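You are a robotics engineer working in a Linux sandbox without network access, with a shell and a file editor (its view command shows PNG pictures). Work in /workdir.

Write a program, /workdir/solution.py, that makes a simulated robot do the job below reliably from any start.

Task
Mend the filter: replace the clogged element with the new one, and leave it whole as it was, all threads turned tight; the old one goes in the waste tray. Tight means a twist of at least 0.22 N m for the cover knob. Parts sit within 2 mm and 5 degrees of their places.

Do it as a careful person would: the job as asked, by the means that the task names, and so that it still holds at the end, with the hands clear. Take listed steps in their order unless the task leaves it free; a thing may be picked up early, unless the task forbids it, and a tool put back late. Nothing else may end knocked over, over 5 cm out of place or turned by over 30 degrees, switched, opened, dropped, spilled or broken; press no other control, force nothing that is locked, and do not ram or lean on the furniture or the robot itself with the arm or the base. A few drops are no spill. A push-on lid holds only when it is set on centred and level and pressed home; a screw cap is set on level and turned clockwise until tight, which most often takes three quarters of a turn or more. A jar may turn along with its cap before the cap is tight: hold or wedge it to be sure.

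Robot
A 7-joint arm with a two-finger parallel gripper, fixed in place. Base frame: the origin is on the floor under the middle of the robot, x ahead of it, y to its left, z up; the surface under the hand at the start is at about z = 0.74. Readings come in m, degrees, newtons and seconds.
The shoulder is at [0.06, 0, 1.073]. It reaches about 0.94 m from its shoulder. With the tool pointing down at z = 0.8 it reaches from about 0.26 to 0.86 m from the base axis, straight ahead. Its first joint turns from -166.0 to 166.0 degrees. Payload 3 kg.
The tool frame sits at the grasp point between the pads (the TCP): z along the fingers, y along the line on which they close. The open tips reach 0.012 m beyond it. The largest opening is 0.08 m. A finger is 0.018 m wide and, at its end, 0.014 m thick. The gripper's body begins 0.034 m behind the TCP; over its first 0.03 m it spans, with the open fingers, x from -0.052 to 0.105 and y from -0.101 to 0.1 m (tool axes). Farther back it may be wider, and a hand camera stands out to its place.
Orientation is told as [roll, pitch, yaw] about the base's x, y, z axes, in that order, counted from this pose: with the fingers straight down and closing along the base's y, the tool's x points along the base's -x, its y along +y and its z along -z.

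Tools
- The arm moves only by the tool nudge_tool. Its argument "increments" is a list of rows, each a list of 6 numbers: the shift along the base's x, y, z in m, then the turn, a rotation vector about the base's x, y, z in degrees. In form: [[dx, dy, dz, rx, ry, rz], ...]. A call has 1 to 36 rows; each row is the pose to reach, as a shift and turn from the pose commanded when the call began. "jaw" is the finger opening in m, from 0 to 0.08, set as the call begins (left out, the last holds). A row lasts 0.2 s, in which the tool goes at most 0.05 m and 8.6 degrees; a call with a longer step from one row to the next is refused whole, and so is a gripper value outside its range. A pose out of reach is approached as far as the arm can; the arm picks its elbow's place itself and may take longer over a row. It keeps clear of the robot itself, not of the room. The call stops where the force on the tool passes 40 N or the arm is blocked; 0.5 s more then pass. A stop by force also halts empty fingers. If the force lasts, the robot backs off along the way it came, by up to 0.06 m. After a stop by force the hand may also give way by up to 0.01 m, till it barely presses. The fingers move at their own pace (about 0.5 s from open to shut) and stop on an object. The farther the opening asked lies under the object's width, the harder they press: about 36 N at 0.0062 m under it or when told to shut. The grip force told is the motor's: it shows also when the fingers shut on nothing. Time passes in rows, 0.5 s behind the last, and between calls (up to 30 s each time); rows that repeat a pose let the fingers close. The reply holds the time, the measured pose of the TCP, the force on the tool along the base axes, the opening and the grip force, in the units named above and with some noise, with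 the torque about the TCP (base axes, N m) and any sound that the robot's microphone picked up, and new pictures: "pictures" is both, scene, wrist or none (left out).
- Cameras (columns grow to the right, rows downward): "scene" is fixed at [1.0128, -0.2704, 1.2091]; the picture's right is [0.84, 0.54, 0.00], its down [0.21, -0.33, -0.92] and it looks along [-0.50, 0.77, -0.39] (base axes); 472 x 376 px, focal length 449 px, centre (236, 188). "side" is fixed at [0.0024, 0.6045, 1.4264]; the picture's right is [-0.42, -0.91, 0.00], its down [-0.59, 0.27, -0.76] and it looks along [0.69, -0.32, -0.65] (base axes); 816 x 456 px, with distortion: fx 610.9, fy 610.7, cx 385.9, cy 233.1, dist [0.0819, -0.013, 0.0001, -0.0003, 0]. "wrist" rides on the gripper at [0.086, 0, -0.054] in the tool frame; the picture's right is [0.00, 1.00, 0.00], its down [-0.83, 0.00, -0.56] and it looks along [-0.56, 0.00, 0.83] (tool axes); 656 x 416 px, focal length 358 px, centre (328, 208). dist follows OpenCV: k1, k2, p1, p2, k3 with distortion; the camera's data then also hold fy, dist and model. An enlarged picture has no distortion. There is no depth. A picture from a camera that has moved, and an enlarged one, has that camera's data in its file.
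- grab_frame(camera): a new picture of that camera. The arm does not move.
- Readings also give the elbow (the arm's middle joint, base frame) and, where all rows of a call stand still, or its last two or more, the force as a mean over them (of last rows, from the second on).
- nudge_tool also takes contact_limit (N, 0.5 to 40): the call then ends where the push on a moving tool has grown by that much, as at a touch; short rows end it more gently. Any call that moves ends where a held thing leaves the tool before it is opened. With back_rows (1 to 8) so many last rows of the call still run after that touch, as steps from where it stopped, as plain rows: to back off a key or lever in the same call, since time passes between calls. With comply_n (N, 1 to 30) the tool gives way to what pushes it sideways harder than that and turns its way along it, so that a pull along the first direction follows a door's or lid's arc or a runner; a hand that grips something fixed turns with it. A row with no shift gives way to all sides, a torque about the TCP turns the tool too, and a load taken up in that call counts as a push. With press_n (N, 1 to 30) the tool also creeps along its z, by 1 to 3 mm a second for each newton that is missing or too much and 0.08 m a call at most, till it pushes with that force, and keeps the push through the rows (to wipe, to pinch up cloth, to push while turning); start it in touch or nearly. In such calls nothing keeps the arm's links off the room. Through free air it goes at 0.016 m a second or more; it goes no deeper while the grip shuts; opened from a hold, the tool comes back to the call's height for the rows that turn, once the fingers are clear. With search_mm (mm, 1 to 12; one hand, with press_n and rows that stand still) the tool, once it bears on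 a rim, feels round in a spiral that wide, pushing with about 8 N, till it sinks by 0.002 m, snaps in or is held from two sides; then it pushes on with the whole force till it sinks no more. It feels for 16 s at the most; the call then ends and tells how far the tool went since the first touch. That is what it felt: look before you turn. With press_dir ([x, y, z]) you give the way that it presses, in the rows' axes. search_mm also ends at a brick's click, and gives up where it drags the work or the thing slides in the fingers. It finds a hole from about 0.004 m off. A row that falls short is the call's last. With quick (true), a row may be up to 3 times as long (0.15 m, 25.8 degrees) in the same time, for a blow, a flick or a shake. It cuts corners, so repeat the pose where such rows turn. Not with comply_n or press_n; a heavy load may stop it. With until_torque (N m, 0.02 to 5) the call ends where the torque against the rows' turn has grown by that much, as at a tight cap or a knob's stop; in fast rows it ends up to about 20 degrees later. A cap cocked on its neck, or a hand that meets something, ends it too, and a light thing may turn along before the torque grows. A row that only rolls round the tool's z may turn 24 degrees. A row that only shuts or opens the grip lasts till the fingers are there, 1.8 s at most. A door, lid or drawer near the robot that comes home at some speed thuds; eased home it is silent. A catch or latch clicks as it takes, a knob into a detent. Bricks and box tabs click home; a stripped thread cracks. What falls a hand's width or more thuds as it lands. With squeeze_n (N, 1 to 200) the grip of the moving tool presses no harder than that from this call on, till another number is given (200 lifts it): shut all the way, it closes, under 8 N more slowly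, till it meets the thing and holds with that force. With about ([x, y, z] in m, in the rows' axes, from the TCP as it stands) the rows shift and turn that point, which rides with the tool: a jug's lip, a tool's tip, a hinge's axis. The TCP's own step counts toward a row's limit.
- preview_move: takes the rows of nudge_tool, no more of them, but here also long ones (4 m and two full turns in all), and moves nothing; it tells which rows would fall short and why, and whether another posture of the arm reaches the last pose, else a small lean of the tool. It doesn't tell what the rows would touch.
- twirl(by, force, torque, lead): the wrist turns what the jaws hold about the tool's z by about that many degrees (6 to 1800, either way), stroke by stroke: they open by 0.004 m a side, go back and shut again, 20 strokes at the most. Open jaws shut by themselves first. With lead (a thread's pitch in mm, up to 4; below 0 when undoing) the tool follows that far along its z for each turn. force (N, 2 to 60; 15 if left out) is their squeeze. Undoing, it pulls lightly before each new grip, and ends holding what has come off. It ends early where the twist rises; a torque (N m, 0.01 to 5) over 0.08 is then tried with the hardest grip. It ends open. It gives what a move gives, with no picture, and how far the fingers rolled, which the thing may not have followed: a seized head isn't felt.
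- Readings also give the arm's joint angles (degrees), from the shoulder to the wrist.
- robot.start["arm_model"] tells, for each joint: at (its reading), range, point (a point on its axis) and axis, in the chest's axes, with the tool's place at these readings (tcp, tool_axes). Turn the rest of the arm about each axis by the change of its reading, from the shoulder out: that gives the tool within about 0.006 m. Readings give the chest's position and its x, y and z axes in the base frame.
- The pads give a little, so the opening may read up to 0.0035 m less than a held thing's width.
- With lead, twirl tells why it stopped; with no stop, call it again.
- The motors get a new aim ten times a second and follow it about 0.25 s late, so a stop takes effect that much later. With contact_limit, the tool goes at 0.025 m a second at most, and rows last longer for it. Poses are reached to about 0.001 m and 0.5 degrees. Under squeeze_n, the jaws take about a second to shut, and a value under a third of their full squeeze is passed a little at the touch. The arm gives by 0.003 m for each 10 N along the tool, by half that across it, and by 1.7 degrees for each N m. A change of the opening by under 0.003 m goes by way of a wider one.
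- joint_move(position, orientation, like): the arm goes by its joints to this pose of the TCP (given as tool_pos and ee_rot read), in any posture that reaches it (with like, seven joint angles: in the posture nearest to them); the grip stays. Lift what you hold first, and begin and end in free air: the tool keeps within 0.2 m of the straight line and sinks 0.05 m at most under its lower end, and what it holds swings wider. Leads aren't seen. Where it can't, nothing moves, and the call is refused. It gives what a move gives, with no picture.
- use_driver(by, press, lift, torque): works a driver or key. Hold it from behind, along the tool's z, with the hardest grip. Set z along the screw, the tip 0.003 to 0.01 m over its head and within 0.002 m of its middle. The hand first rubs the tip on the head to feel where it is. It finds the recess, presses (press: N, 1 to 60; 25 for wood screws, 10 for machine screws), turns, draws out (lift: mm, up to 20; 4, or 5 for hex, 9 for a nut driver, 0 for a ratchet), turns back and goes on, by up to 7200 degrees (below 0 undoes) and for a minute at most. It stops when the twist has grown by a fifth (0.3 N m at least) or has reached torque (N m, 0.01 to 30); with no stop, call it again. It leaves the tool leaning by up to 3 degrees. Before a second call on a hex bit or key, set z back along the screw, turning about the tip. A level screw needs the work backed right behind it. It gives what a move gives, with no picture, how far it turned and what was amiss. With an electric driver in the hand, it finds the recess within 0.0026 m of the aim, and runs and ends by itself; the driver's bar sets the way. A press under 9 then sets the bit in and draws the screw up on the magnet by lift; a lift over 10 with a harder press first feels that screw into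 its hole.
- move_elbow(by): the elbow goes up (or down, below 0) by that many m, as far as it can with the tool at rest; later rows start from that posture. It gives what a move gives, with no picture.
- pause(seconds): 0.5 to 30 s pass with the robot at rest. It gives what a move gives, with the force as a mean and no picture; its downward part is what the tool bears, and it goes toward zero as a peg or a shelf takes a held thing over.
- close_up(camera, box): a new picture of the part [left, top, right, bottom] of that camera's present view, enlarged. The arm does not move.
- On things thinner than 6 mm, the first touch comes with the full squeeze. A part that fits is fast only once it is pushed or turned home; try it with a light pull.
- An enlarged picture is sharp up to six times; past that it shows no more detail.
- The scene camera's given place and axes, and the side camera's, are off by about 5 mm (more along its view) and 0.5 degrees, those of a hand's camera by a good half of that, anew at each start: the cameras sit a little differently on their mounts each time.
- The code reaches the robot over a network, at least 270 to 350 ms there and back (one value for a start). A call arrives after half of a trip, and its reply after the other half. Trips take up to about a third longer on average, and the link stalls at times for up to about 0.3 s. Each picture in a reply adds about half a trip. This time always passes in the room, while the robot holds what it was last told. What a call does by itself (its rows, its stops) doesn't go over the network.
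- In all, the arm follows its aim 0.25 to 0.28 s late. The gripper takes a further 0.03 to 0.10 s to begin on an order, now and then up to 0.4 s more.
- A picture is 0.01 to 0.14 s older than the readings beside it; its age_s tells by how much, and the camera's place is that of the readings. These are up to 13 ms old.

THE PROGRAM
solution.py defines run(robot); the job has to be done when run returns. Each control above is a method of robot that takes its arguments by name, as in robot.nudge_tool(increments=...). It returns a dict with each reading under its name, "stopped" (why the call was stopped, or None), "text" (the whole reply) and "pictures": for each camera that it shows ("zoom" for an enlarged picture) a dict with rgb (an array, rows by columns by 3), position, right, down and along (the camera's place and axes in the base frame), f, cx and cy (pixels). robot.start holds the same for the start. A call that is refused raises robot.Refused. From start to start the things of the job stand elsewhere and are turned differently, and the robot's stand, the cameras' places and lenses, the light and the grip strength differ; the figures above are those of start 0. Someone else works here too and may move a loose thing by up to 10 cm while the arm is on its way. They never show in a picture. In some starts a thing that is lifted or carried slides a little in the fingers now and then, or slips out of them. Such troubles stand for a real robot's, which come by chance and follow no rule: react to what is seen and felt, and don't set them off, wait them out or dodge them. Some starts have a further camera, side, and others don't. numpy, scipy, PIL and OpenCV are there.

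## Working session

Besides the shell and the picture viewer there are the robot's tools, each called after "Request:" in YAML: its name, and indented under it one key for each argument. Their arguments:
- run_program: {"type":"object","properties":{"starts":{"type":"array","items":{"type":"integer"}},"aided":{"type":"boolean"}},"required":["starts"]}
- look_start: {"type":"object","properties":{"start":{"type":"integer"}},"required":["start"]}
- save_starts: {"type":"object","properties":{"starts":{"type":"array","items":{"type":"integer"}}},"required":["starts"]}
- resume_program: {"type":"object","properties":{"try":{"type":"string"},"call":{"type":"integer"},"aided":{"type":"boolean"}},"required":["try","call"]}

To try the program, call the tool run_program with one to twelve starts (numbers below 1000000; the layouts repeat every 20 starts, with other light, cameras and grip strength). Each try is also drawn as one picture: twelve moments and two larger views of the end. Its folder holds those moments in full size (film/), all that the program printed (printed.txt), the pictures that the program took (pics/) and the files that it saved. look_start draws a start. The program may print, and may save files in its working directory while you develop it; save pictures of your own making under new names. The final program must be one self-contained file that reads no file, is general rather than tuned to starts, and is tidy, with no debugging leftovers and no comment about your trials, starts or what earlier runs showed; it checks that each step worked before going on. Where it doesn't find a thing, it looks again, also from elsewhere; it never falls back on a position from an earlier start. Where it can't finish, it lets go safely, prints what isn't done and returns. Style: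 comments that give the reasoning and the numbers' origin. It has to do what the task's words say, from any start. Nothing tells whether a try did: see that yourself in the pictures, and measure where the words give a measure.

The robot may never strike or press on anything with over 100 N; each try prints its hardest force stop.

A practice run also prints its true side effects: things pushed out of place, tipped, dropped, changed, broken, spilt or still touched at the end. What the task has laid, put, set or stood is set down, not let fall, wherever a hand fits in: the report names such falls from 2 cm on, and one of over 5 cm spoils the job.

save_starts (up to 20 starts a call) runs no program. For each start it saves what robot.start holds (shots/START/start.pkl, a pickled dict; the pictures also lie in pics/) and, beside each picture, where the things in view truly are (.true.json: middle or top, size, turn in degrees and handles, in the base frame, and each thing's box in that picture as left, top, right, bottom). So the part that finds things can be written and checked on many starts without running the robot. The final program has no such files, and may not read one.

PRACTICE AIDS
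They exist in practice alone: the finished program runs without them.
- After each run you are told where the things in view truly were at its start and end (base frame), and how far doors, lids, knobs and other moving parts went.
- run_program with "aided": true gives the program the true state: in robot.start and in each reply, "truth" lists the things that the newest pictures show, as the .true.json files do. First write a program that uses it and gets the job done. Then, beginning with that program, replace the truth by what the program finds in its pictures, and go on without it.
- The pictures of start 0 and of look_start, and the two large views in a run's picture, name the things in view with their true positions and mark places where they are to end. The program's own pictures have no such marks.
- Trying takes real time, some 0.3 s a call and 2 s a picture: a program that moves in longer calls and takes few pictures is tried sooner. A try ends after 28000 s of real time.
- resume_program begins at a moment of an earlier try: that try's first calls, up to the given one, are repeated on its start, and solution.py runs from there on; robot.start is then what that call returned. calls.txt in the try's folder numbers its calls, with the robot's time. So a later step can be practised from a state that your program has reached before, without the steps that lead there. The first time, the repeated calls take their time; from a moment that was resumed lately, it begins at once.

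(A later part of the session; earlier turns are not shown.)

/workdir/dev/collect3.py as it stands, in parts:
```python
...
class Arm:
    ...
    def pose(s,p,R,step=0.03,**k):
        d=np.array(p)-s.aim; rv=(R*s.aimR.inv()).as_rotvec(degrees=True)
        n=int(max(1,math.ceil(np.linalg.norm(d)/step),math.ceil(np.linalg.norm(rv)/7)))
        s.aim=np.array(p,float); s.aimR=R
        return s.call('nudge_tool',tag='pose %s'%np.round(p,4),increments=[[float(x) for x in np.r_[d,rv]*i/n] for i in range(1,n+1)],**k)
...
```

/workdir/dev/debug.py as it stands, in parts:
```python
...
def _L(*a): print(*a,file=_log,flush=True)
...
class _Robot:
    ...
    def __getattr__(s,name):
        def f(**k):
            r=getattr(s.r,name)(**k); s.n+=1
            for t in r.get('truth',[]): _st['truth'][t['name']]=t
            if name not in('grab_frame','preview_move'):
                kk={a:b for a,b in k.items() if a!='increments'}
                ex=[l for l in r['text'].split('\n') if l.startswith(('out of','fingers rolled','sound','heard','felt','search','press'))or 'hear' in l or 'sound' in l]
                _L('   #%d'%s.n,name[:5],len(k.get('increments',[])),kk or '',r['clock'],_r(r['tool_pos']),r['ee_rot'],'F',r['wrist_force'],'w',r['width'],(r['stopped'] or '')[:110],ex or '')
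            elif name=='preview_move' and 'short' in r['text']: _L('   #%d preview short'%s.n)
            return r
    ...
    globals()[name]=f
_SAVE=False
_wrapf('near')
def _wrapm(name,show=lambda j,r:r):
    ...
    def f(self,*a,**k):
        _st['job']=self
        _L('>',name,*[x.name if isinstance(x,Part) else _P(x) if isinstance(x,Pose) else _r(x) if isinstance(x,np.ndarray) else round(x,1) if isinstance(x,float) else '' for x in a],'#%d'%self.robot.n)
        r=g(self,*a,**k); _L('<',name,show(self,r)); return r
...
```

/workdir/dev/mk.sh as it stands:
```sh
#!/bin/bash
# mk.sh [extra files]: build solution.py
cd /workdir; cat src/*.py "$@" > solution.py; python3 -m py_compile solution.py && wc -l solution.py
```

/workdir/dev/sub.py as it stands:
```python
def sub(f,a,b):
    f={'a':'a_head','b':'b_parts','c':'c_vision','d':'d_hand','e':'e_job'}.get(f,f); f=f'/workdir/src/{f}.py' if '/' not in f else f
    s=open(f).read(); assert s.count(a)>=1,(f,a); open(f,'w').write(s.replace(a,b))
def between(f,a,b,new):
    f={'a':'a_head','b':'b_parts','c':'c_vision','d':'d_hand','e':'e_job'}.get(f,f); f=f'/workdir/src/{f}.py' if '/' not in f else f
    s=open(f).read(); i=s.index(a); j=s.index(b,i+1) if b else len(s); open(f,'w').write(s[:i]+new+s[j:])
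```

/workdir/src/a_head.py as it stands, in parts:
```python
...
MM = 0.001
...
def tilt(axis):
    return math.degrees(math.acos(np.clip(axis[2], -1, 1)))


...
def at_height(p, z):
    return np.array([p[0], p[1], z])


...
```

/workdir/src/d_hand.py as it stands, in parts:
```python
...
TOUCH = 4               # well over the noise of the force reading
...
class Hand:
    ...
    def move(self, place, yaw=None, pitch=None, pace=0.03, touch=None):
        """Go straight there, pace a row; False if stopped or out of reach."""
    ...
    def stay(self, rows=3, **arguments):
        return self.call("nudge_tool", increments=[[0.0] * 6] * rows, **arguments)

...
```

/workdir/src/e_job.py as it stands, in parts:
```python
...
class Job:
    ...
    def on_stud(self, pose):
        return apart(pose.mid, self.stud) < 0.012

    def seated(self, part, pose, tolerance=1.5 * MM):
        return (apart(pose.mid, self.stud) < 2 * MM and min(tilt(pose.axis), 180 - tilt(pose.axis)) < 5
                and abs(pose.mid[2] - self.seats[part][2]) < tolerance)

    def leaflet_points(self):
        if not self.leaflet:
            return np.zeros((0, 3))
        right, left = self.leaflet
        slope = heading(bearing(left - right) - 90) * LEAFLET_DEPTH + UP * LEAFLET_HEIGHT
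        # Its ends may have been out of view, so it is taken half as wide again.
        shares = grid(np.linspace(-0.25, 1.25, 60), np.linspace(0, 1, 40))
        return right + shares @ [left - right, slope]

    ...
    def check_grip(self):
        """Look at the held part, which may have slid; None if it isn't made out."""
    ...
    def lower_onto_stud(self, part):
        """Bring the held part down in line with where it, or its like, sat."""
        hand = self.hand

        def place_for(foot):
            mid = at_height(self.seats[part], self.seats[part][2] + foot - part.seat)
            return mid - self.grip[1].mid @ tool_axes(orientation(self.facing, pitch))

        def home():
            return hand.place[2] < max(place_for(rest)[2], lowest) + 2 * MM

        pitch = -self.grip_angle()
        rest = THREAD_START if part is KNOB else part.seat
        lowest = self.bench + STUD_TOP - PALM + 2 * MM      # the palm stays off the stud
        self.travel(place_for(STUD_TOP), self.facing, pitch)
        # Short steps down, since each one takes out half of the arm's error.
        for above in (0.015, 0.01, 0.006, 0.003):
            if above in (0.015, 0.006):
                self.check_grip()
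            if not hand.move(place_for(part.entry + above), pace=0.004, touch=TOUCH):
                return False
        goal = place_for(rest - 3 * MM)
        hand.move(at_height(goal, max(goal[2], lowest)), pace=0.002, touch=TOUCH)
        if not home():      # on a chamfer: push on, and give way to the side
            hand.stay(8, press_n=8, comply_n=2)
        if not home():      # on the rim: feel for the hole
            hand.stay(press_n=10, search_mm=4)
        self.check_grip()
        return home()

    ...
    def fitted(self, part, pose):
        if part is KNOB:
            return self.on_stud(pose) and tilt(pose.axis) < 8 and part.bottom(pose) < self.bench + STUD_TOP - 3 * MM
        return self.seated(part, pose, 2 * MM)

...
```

```bash
cd /workdir && grep -n "" runs/013_start3/log.txt | sed -n 331,420p | cut -c1-220; cat runs/013_start3/printed.txt; cat dev/truth.py; python3 dev/truth.py
```

```text
331:   #234 nudge 6  583.2 [587.8, -50.7, 886.5] [0.0, -0.1, 0.0] F [-0.1, -0.2, 0.0] w 0.0798  
332:   #235 nudge 1  584.3 [589.2, -48.0, 895.8] [0.0, 0.0, 0.0] F [-0.4, 0.5, 0.5] w 0.0798  
333:  near 86 cover [589.0, -47.8, 791.8] tilt 1.1@-140 q 0.80 moved [1.0, 0.7, -0.3] err [-1.0, 2.2, -2.2] tilt 0
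334:< fit True
335:> tighten #236
336:> fit knob #236
337:   #237 nudge 6  587.3 [455.6, -123.2, 887.3] [0.1, -0.2, 0.0] F [-0.3, 1.1, -0.2] w 0.0798  
338:  near 87 knob [454.1, -123.4, 753.4] tilt 1.7@-69 q 0.87 moved [0.1, 0.2, 0.3] err [-1.9, 2.6, -1.6] tilt 0
339:> take knob [454.1, -123.4, 753.4] tilt 1.7@-69 #238
340:> grasp knob [454.1, -123.4, 753.4] tilt 1.7@-69 #238
341:> plan_grip knob [454.1, -123.4, 753.4] tilt 1.7@-69 #238
342:< plan_grip (np.float64(-0.02591705322265625), 0, np.float64(0.056400000000000006))
343:   #240 nudge 3 {'jaw': np.float64(0.056400000000000006)} 590.5 [455.9, -123.0, 887.3] [0.0, 0.0, 0.0] F [-0.8, 0.1, -0.6] w 0.056  
344:   #241 nudge 1  591.5 [454.4, -124.2, 886.9] [0.0, 0.0, 0.0] F [0.0, 0.6, 0.1] w 0.056  
345:   #242 nudge 20 {'contact_limit': 4} 596.4 [454.7, -123.9, 791.0] [0.0, 0.0, 0.0] F [0.7, -0.3, -1.1] w 0.056  
346:   #243 nudge 4 {'contact_limit': 4} 598.1 [454.1, -123.6, 772.4] [0.0, 0.0, 0.0] F [0.9, 0.1, -0.4] w 0.056  
347:   #244 nudge 3 {'contact_limit': 4} 599.6 [454.7, -123.4, 760.3] [0.0, 0.0, 0.0] F [0.3, -0.2, -0.5] w 0.056  
348:  near 88 knob [452.7, -125.0, 753.8] tilt 0.6@-66 q 0.78 moved [-1.5, -1.7, 0.4] err [-3.3, 1.0, -1.2] tilt 0
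349:   #246 nudge 2 {'contact_limit': 4} 601.6 [452.4, -124.9, 760.3] [0.0, 0.0, 0.0] F [-0.7, 0.8, -0.7] w 0.056  
350:   #247 nudge 5 {'jaw': 0, 'squeeze_n': 30} 603.6 [452.5, -124.8, 760.4] [0.0, 0.0, 0.0] F [-1.0, -0.1, -0.1] w 0.0353  
351:  near 89 knob [451.9, -123.3, 753.7] tilt 1.1@-43 q 0.73 moved [-0.8, 1.7, -0.0] err [-4.1, 1.7, -1.3] tilt 0
352:< grasp True
353:   #249 nudge 8 {'contact_limit': 12} 609.8 [452.5, -124.1, 873.0] [0.0, 0.0, 0.0] F [0.5, 0.1, 0.2] w 0.0353  
354:  near 90 knob [453.0, -122.9, 866.0] tilt 0.9@-107 q 0.71 moved [1.1, -0.3, -0.4] err [-3.0, 1.1, -2.0] tilt 0
355:< take True
356:> lower_onto_stud knob #250
357:   #251 nudge 6  612.7 [587.6, -49.4, 872.6] [-0.1, 0.0, 0.0] F [-0.3, -1.3, -0.5] w 0.0353  
358:  near 91 knob [588.1, -48.1, 865.8] tilt 0.9@-117 q 0.72 moved [-0.1, 0.2, 0.2] err [-2.9, 1.9, -1.2] tilt 0
359:   #253 nudge 1 {'contact_limit': 4} 614.6 [586.6, -50.0, 869.6] [0.0, 0.0, 0.0] F [0.2, -0.6, 0.0] w 0.0353  
360:   #254 nudge 2 {'contact_limit': 4} 615.9 [586.9, -50.8, 864.8] [0.0, 0.0, 0.0] F [-0.7, 0.0, -0.4] w 0.0353  
361:  near 92 knob [587.3, -49.3, 857.7] tilt 0.9@-113 q 0.72 moved [-0.1, 0.1, -0.3] err [-2.7, 1.7, -1.3] tilt 0
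362:   #256 nudge 1 {'contact_limit': 4} 617.7 [587.1, -51.0, 861.4] [0.0, 0.0, -0.1] F [0.6, -0.3, -0.7] w 0.0353  
363:   #257 nudge 1 {'contact_limit': 4} 618.8 [586.9, -50.5, 857.8] [0.0, 0.0, 0.0] F [-0.3, 0.0, -0.1] w 0.0353  
364:   #258 nudge 7 {'contact_limit': 4} 621.2 [586.6, -50.1, 846.3] [-0.1, 0.0, -0.1] F [-0.2, 1.1, 0.3] w 0.0353 stopped in row 7: the force on the tool changed by as much as was asked; the commanded pose now lies on t
365:  near 93 knob [587.5, -48.5, 838.7] tilt 0.7@-108 q 0.72 moved [0.5, 0.1, -0.6] err [-2.5, 1.5, -1.3] tilt 0
366:< lower_onto_stud True
367:   #260 nudge 3 {'jaw': np.float64(0.056400000000000006)} 623.8 [586.6, -50.1, 846.3] [-0.1, 0.0, -0.1] F [0.2, 0.4, 0.5] w 0.0565  
368:   #261 nudge 3  625.3 [586.6, -50.6, 887.1] [-0.1, -0.1, -0.1] F [0.0, 0.3, 0.0] w 0.0565  
369:   #262 nudge 2  626.6 [588.7, -49.1, 942.7] [0.0, -0.1, -0.1] F [-0.1, 0.2, -0.4] w 0.0565  
370:  near 94 knob [589.0, -47.3, 837.5] tilt 0.9@-92 q 0.83 moved [1.5, 1.2, -1.2] err [-1.0, 2.7, -2.5] tilt 0
371:< fit True
372:> grasp knob [589.0, -47.3, 837.5] tilt 0.9@-92 #263
373:> plan_grip knob [589.0, -47.3, 837.5] tilt 0.9@-92 #263
374:< plan_grip (-0.02591705322265625, 0, np.float64(0.056400000000000006))
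375:   #264 nudge 2  628.7 [588.6, -47.5, 887.5] [-0.1, 0.0, -0.1] F [-0.4, 0.1, 0.2] w 0.0565  
376:   #265 nudge 3 {'contact_limit': 4} 630.1 [588.8, -47.2, 874.8] [-0.1, 0.0, -0.1] F [-0.1, 0.9, 0.5] w 0.0565  
377:   #266 nudge 4 {'contact_limit': 4} 631.8 [588.9, -47.1, 856.1] [-0.1, 0.0, 0.0] F [-0.5, 0.3, -0.6] w 0.0565  
378:   #267 nudge 3 {'contact_limit': 4} 633.2 [589.4, -47.1, 844.5] [-0.1, 0.0, -0.1] F [0.8, -0.3, 0.1] w 0.0565  
379:  near 95 knob [587.5, -48.4, 838.7] tilt 0.8@-107 q 0.77 moved [-1.5, -1.1, 1.2] err [-2.5, 1.6, -1.3] tilt 0
380:   #269 nudge 2 {'contact_limit': 4} 635.3 [587.8, -48.3, 845.8] [-0.1, 0.0, -0.1] F [0.6, 0.5, -0.7] w 0.0565  
381:   #270 nudge 5 {'jaw': 0, 'squeeze_n': 30} 637.3 [587.7, -49.9, 845.7] [-0.3, -0.1, -0.1] F [2.9, -4.8, -0.5] w 0.0354  
382:  near 96 knob [587.4, -48.5, 838.7] tilt 0.6@-107 q 0.68 moved [-0.1, -0.2, -0.0] err [-2.6, 1.5, -1.3] tilt 0
383:< grasp True
384:   #272 nudge 3 {'press_n': 4} 639.7 [587.7, -49.9, 845.7] [-0.2, -0.1, -0.1] F [-0.2, -5.5, 4.9] w 0.0354  
385:   #273 twirl 0 {'by': 1800, 'force': 20, 'lead': 1.25, 'torque': 0.35} 704.9 [590.4, -49.6, 842.4] [-0.4, -0.2, -140.4] F [1.1, 0.0, 0.3] w 0.0547  ['fingers rolled: 1040.0']
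386:   #274 twirl 0 {'by': 1800, 'force': 20, 'lead': 1.25, 'torque': 0.35} 767.4 [590.2, -49.8, 838.6] [0.4, 0.4, -141.6] F [0.6, 0.5, -0.3] w 0.0547  ['fingers rolled: 900.0']
387:   #275 twirl 0 {'by': 1800, 'force': 20, 'lead': 1.25, 'torque': 0.35} 802.1 [590.2, -49.7, 837.3] [0.0, -0.4, 20.6] F [0.1, 0.4, -0.6] w 0.0547 the twist at the wrist rose to the torque asked for ['fingers rolled: 
388:   #276 nudge 3 {'jaw': 0.08} 803.8 [590.2, -49.7, 837.3] [0.0, -0.4, 20.6] F [-0.4, -0.2, -0.2] w 0.0798  
389:   #277 nudge 4  805.5 [589.5, -50.1, 887.0] [-0.2, 0.0, 20.6] F [-0.4, 0.8, -0.1] w 0.0798  
390:   #278 nudge 4  807.2 [589.5, -48.6, 943.5] [-0.2, -0.2, 0.0] F [-0.4, 0.3, 0.1] w 0.0798  
391:  near 97 knob [588.6, -47.6, 830.0] tilt 0.4@-54 q 0.84 moved [1.2, 1.0, -8.7] err [-1.4, 2.4, -3.0] tilt 0
392:> put_aside knob #279
393:   #280 nudge 1  809.1 [589.6, -47.4, 935.2] [-0.2, -0.2, 0.0] F [-0.6, 0.2, 0.4] w 0.0798  
394:  near 98 knob [588.8, -47.5, 830.5] tilt 0.6@-94 q 0.86 moved [0.1, 0.1, 0.5] err [-1.2, 2.5, -2.5] tilt 0
395:> grasp knob [588.8, -47.5, 830.5] tilt 0.6@-94 #281
396:> plan_grip knob [588.8, -47.5, 830.5] tilt 0.6@-94 #281
397:< plan_grip (-0.02591705322265625, 0, np.float64(0.056400000000000006))
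398:   #282 nudge 3 {'jaw': np.float64(0.056400000000000006)} 811.8 [589.7, -47.4, 934.4] [-0.2, -0.2, 0.0] F [0.2, 0.3, 0.3] w 0.0569  
399:   #283 nudge 2  813.0 [588.5, -47.1, 886.7] [-0.2, 0.0, 0.0] F [0.2, 0.9, 0.5] w 0.0569  
400:   #284 nudge 4 {'contact_limit': 4} 814.8 [589.3, -47.7, 867.3] [-0.2, 0.0, 0.0] F [0.3, 0.2, -0.7] w 0.0569  
401:   #285 nudge 4 {'contact_limit': 4} 816.5 [588.5, -48.3, 849.3] [-0.2, 0.0, 0.0] F [-0.1, 0.4, 0.3] w 0.0569  
402:   #286 nudge 3 {'contact_limit': 4} 817.9 [589.2, -47.5, 837.7] [-0.2, 0.0, 0.0] F [1.1, 0.2, -0.1] w 0.0569  
403:  near 99 knob [587.0, -48.7, 831.4] tilt 0.4@-129 q 0.79 moved [-1.7, -1.2, 0.9] err [-3.0, 1.3, -1.6] tilt 0
404:   #288 nudge 2 {'contact_limit': 4} 820.1 [586.8, -48.9, 837.6] [-0.2, 0.0, 0.0] F [-0.4, 0.2, -0.5] w 0.0569  
405:   #289 nudge 5 {'jaw': 0, 'squeeze_n': 30} 822.2 [587.0, -50.0, 837.8] [-0.2, 0.0, -0.1] F [-1.5, -3.7, -0.4] w 0.0352  
406:  near 100 knob [587.4, -48.5, 831.5] tilt 0.6@-129 q 0.71 moved [0.4, 0.2, 0.1] err [-2.6, 1.5, -1.5] tilt 0
407:< grasp True
408:> unscrew #290
409:   #291 twirl 0 {'by': -1800, 'force': 30, 'lead': -1.25} 894.2 [589.9, -50.0, 840.1] [-0.8, 0.6, -139.5] F [-0.1, 0.4, 0.3] w 0.054  ['fingers rolled: -941.0']
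410:   #292 twirl 0 {'by': -1800, 'force': 30, 'lead': -1.25} 968.4 [589.6, -50.1, 842.9] [0.0, 0.0, -139.2] F [0.5, 0.1, 0.2] w 0.0537  ['fingers rolled: -900.0']
411:   #293 twirl 0 {'by': -1800, 'force': 30, 'lead': -1.25} 998.8 [590.2, -49.7, 847.8] [0.1, -0.3, -139.1] F [0.5, 0.2, -0.6] w 0.0346 it has come off its thread and is still held ['fingers rolled: -360.0']
412:   #294 nudge 5 {'jaw': 0, 'squeeze_n': 30} 1000.7 [590.2, -49.7, 847.7] [0.1, -0.3, -139.1] F [0.4, 1.0, -0.2] w 0.0346  
413:< unscrew True
414:   #295 nudge 2 {'contact_limit': 12} 1002.5 [590.3, -49.6, 873.7] [0.1, -0.3, -139.1] F [-0.2, 0.5, 0.2] w 0.0346  
415:  near 101 knob [592.4, -48.7, 870.1] tilt 1.1@104 q 0.82 moved [2.1, 0.9, 3.4] err [2.4, 1.3, -1.9] tilt 0
416:   #297 preview short
417:   #298 preview short
418:   #299 preview short
419:   #300 preview short
420:   #301 preview short
Done: find the filter, the new element and the tray.
Done: undo the knob.
Done: take the cover off.
Done: put the clogged element in the tray.
Done: fit the new element.
Done: fit the cover.
Stopped, as it didn't work in 8 tries. Not done: screw the knob on tight; see that the clogged element is still in the tray.
import json,math,numpy as np
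def truth(i):
    T={}
    for c in ('scene','wrist','side'):
        try: j=json.load(open(f'/workdir/shots/{i%20}/pics/000_{c}.true.json'))
        except Exception as e: continue
        for t in (j if isinstance(j,list) else j['things']): T[t['name']]=t
    return T
if __name__=='__main__':
  for i in range(20):
    T=truth(i); T['tray']={'centre':T['waste tray inside']['top']}
    k=np.array(T['cover knob']['centre'][:2]); f=T['cover knob']['yaw']+90; n=np.array([math.cos(math.radians(f)),math.sin(math.radians(f))]); l=np.array([-n[1],n[0]])
    rel=lambda name: np.round([(np.array(T[name]['centre'][:2])-k)@n,(np.array(T[name]['centre'][:2])-k)@l],2).tolist() if name in T else None
    print(i,k,'r %.2f az %d face %d'%(np.hypot(*k),math.degrees(math.atan2(k[1],k[0])),f),'new',rel('new element'),'r%.2f'%np.hypot(*T['new element']['centre'][:2]),'tray',rel('tray'),'r%.2f'%np.hypot(*T['tray']['centre'][:2]),'leaf',rel('filter leaflet'),T.get('filter leaflet',{}).get('yaw',0)+90-f)
0 [0.559 0.417] r 0.70 az 36 face 45 new [0.08, 0.14] r0.77 tray [-0.01, -0.21] r0.74 leaf None 45.0
1 [ 0.59 -0.05] r 0.59 az -4 face 0 new [-0.12, 0.19] r0.49 tray [-0.01, -0.23] r0.64 leaf [0.25, 0.11] -9.0
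2 [0.488 0.417] r 0.64 az 40 face 45 new [-0.13, 0.33] r0.58 tray [-0.03, -0.28] r0.69 leaf None 45.0
3 [ 0.59 -0.05] r 0.59 az -4 face 0 new [-0.02, 0.22] r0.60 tray [0.07, -0.33] r0.76 leaf None 90.0
4 [0.594 0.311] r 0.67 az 27 face 45 new [0.14, 0.01] r0.80 tray [0.02, -0.36] r0.87 leaf None 45.0
5 [ 0.59 -0.15] r 0.61 az -14 face 0 new [-0.11, 0.36] r0.53 tray [-0.07, -0.27] r0.67 leaf None 90.0
6 [ 0.59 -0.15] r 0.61 az -14 face 0 new [0.12, 0.16] r0.71 tray [-0.05, -0.21] r0.65 leaf None 90.0
7 [ 0.59 -0.1 ] r 0.60 az -9 face 0 new [0.01, 0.18] r0.60 tray [0.0, -0.22] r0.67 leaf None 90.0
8 [0.59 0.  ] r 0.59 az 0 face 0 new [0.13, 0.35] r0.80 tray [-0.04, -0.33] r0.64 leaf None 90.0
9 [ 0.59 -0.2 ] r 0.62 az -18 face 0 new [-0.0, 0.18] r0.59 tray [0.03, -0.24] r0.76 leaf None 90.0
10 [0.488 0.488] r 0.69 az 45 face 45 new [0.02, 0.16] r0.73 tray [-0.07, -0.3] r0.69 leaf None 45.0
11 [0.488 0.417] r 0.64 az 40 face 45 new [0.01, 0.23] r0.67 tray [0.16, -0.3] r0.88 leaf [0.26, 0.1] -7.0
12 [ 0.59 -0.05] r 0.59 az -4 face 0 new [0.01, 0.24] r0.63 tray [0.16, -0.3] r0.83 leaf None 90.0
13 [0.2  0.59] r 0.62 az 71 face 90 new [0.03, 0.16] r0.62 tray [0.01, -0.3] r0.78 leaf None 0.0
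14 [0.452 0.453] r 0.64 az 45 face 45 new [-0.03, 0.35] r0.70 tray [-0.06, -0.25] r0.63 leaf None 45.0
15 [0.594 0.453] r 0.75 az 37 face 45 new [-0.12, 0.06] r0.63 tray [-0.03, -0.36] r0.84 leaf None 45.0
16 [0.2  0.64] r 0.67 az 72 face 90 new [0.02, 0.15] r0.66 tray [0.0, -0.28] r0.80 leaf None 0.0
17 [0.488 0.488] r 0.69 az 45 face 45 new [0.15, 0.08] r0.85 tray [0.05, -0.27] r0.79 leaf None 45.0
18 [0.523 0.382] r 0.65 az 36 face 45 new [0.1, 0.19] r0.75 tray [0.0, -0.36] r0.79 leaf None 45.0
19 [ 0.59 -0.05] r 0.59 az -4 face 0 new [0.01, 0.27] r0.64 tray [0.05, -0.24] r0.70 leaf None 90.0
```

```bash
cd /workdir && cat > /tmp/p.py <<'EOF'
import sys; sys.path.insert(0,'dev')
from sub import *
between('e','    def seated(','    def leaflet_points','''    def seated(self, part, pose):
        """A part that isn't home stands 7 mm or more too high, on a rim or on
        the thread's start; it can't be too low."""
        proud = pose.mid[2] - part.height / 2 - part.seat - self.bench
        return self.on_stud(pose) and min(tilt(pose.axis), 180 - tilt(pose.axis)) < 5 and proud < 2 * MM

''')
sub('e','''        goal = place_for(rest - 3 * MM)
        hand.move(at_height(goal, max(goal[2], lowest)), pace=0.002, touch=TOUCH)
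        if not home():      # on a chamfer: push on, and give way to the side
            hand.stay(8, press_n=8, comply_n=2)
        if not home():      # on the rim: feel for the hole
            hand.stay(press_n=10, search_mm=4)
        self.check_grip()
''','''        # Caught on a chamfer, it goes on if the hand pushes and gives way to
        # the side; caught on the rim, the hand has to feel for the hole.
        for aid in (None, dict(press_n=8, comply_n=2), dict(press_n=10, search_mm=4)):
            if aid and not home():
                hand.stay(**aid)
            if not home():
                hand.move(at_height(hand.aim, max(place_for(rest - 3 * MM)[2], lowest)), pace=0.002, touch=TOUCH)
        self.check_grip()
''')
sub('e','return self.seated(part, pose, 2 * MM)','return self.seated(part, pose)')
sub('/workdir/dev/debug.py','''            for t in r.get('truth',[]): _st['truth'][t['name']]=t
''','''            for t in r.get('truth',[]): _st['truth'][t['name']]=t
            _st['clock']=r.get('clock',0) or 0
            if _st['clock']>_CAP: raise RuntimeError('cap')
''')
sub('/workdir/dev/debug.py',"_L('   #%d preview short'%s.n)","_L('   #%d preview short'%s.n,r['text'][:260].replace('\\n',' '))")
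sub('/workdir/dev/debug.py',"'#%d'%self.robot.n)","'#%d'%self.robot.n,'wall %d'%(_time.time()-_t0))")
sub('/workdir/dev/debug.py',"_SAVE=False","_SAVE=False; _CAP=1700; _t0=_time.time()")
EOF
python3 /tmp/p.py && dev/mk.sh dev/debug.py
```

```text
1261 solution.py
```

Request:
run_program:
  starts: [17,15,11,16]
  aided: true

```text
start 17: the program ran to its end; ended at 812 s after 397 calls; force stops 0; side effects: none; picture: runs/014_start17/film.png
truly, at the start (base frame, m): new element middle [0.536, 0.654, 0.763], turned 8.0 degrees; filter cover middle [0.488, 0.488, 0.794], turned -45.0 degrees; cover knob middle [0.488, 0.488, 0.833], turned -45.0 degrees; waste tray inside top [0.715, 0.337, 0.744], turned -69.0 degrees
truly, at the end (base frame, m): new element middle [0.488, 0.488, 0.777], turned 92.0 degrees; filter cover middle [0.384, 0.372, 0.77], turned -42.0 degrees; cover knob middle [0.447, 0.338, 0.755], turned -136.0 degrees; clogged element middle [0.716, 0.34, 0.767], turned -64.0 degrees; waste tray inside top [0.715, 0.337, 0.744], turned -69.0 degrees; waste tray middle [0.715, 0.337, 0.755], turned -69.0 degrees
Done: find the filter, the new element and the tray.
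Done: undo the knob.
The cover slipped out of the fingers; looking for it.
Done: take the cover off.
Done: put the clogged element in the tray.
Done: fit the new element.
The cover slipped out of the fingers; looking for it.
The cover slipped out of the fingers; looking for it.
Stopped, as it didn't work in 8 tries. Not done: fit the cover; screw the knob on tight; see that the clogged element is still in the tray.

start 15: the program ran to its end; ended at 774 s after 339 calls; force stops 0; side effects: none; picture: runs/014_start15/film.png
truly, at the start (base frame, m): new element middle [0.472, 0.41, 0.763], turned 32.0 degrees; filter cover middle [0.594, 0.453, 0.794], turned -45.0 degrees; cover knob middle [0.594, 0.453, 0.833], turned -45.0 degrees; waste tray inside top [0.826, 0.173, 0.744], turned -51.0 degrees
truly, at the end (base frame, m): new element middle [0.594, 0.452, 0.777], turned 31.0 degrees; filter cover middle [0.594, 0.453, 0.794], turned -135.0 degrees; cover knob middle [0.505, 0.352, 0.758], turned 137.0 degrees; clogged element middle [0.802, 0.168, 0.767], turned -92.0 degrees; waste tray inside top [0.826, 0.173, 0.744], turned -51.0 degrees; filter leaflet middle [0.794, 0.645, 0.873], turned -45.0 degrees; waste tray middle [0.826, 0.173, 0.755], turned -51.0 degrees
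Done: find the filter, the new element and the tray.
Done: undo the knob.
Done: take the cover off.
Done: put the clogged element in the tray.
Done: fit the new element.
Done: fit the cover.
The knob slipped out of the fingers; looking for it.
Stopped, as it didn't work in 8 tries. Not done: screw the knob on tight; see that the clogged element is still in the tray.

start 11: the program ran to its end; ended at 766 s after 248 calls; force stops 0; side effects: none; picture: runs/014_start11/film.png
truly, at the start (base frame, m): new element middle [0.329, 0.589, 0.763], turned 75.0 degrees; filter cover middle [0.488, 0.417, 0.794], turned -45.0 degrees; cover knob middle [0.488, 0.417, 0.833], turned -45.0 degrees; waste tray inside top [0.818, 0.319, 0.744], turned -50.0 degrees; filter leaflet middle [0.604, 0.67, 0.873], turned -52.0 degrees
truly, at the end (base frame, m): new element middle [0.488, 0.417, 0.777], turned 93.0 degrees; filter cover middle [0.488, 0.417, 0.794], turned -49.0 degrees; cover knob middle [0.488, 0.417, 0.833], turned 12.0 degrees; clogged element middle [0.796, 0.311, 0.767], turned -71.0 degrees; waste tray inside top [0.818, 0.319, 0.744], turned -50.0 degrees; waste tray middle [0.818, 0.319, 0.755], turned -50.0 degrees; filter leaflet middle [0.604, 0.67, 0.873], turned -52.0 degrees
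Done: find the filter, the new element and the tray.
Done: undo the knob.
The cover slipped out of the fingers; looking for it.
Done: take the cover off.
The clogged element slipped out of the fingers; looking for it.
Done: put the clogged element in the tray.
Done: fit the new element.
Done: fit the cover.
Done: screw the knob on tight.
Done: see that the clogged element is still in the tray.

start 16: the program ran to its end; ended at 720 s after 232 calls; force stops 0; side effects: none; picture: runs/014_start16/film.png
truly, at the start (base frame, m): new element middle [0.053, 0.659, 0.763], turned 175.0 degrees; filter cover middle [0.2, 0.64, 0.794], turned 0.0 degrees; cover knob middle [0.2, 0.64, 0.833], turned 0.0 degrees; waste tray inside top [0.476, 0.64, 0.744], turned -13.0 degrees
truly, at the end (base frame, m): new element middle [0.2, 0.64, 0.777], turned 175.0 degrees; filter cover middle [0.2, 0.64, 0.794], turned -10.0 degrees; cover knob middle [0.2, 0.64, 0.833], turned 66.0 degrees; clogged element middle [0.476, 0.641, 0.767], turned -42.0 degrees; waste tray inside top [0.476, 0.64, 0.744], turned -13.0 degrees; waste tray middle [0.476, 0.64, 0.755], turned -13.0 degrees
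Done: find the filter, the new element and the tray.
Done: undo the knob.
The cover slipped out of the fingers; looking for it.
Done: take the cover off.
Done: put the clogged element in the tray.
Done: fit the new element.
Done: fit the cover.
Done: screw the knob on tight.
Done: see that the clogged element is still in the tray.
```

```bash
cd /workdir; ls runs | tail -5
```

```text
013_start3
014_start11
014_start15
014_start16
014_start17
```

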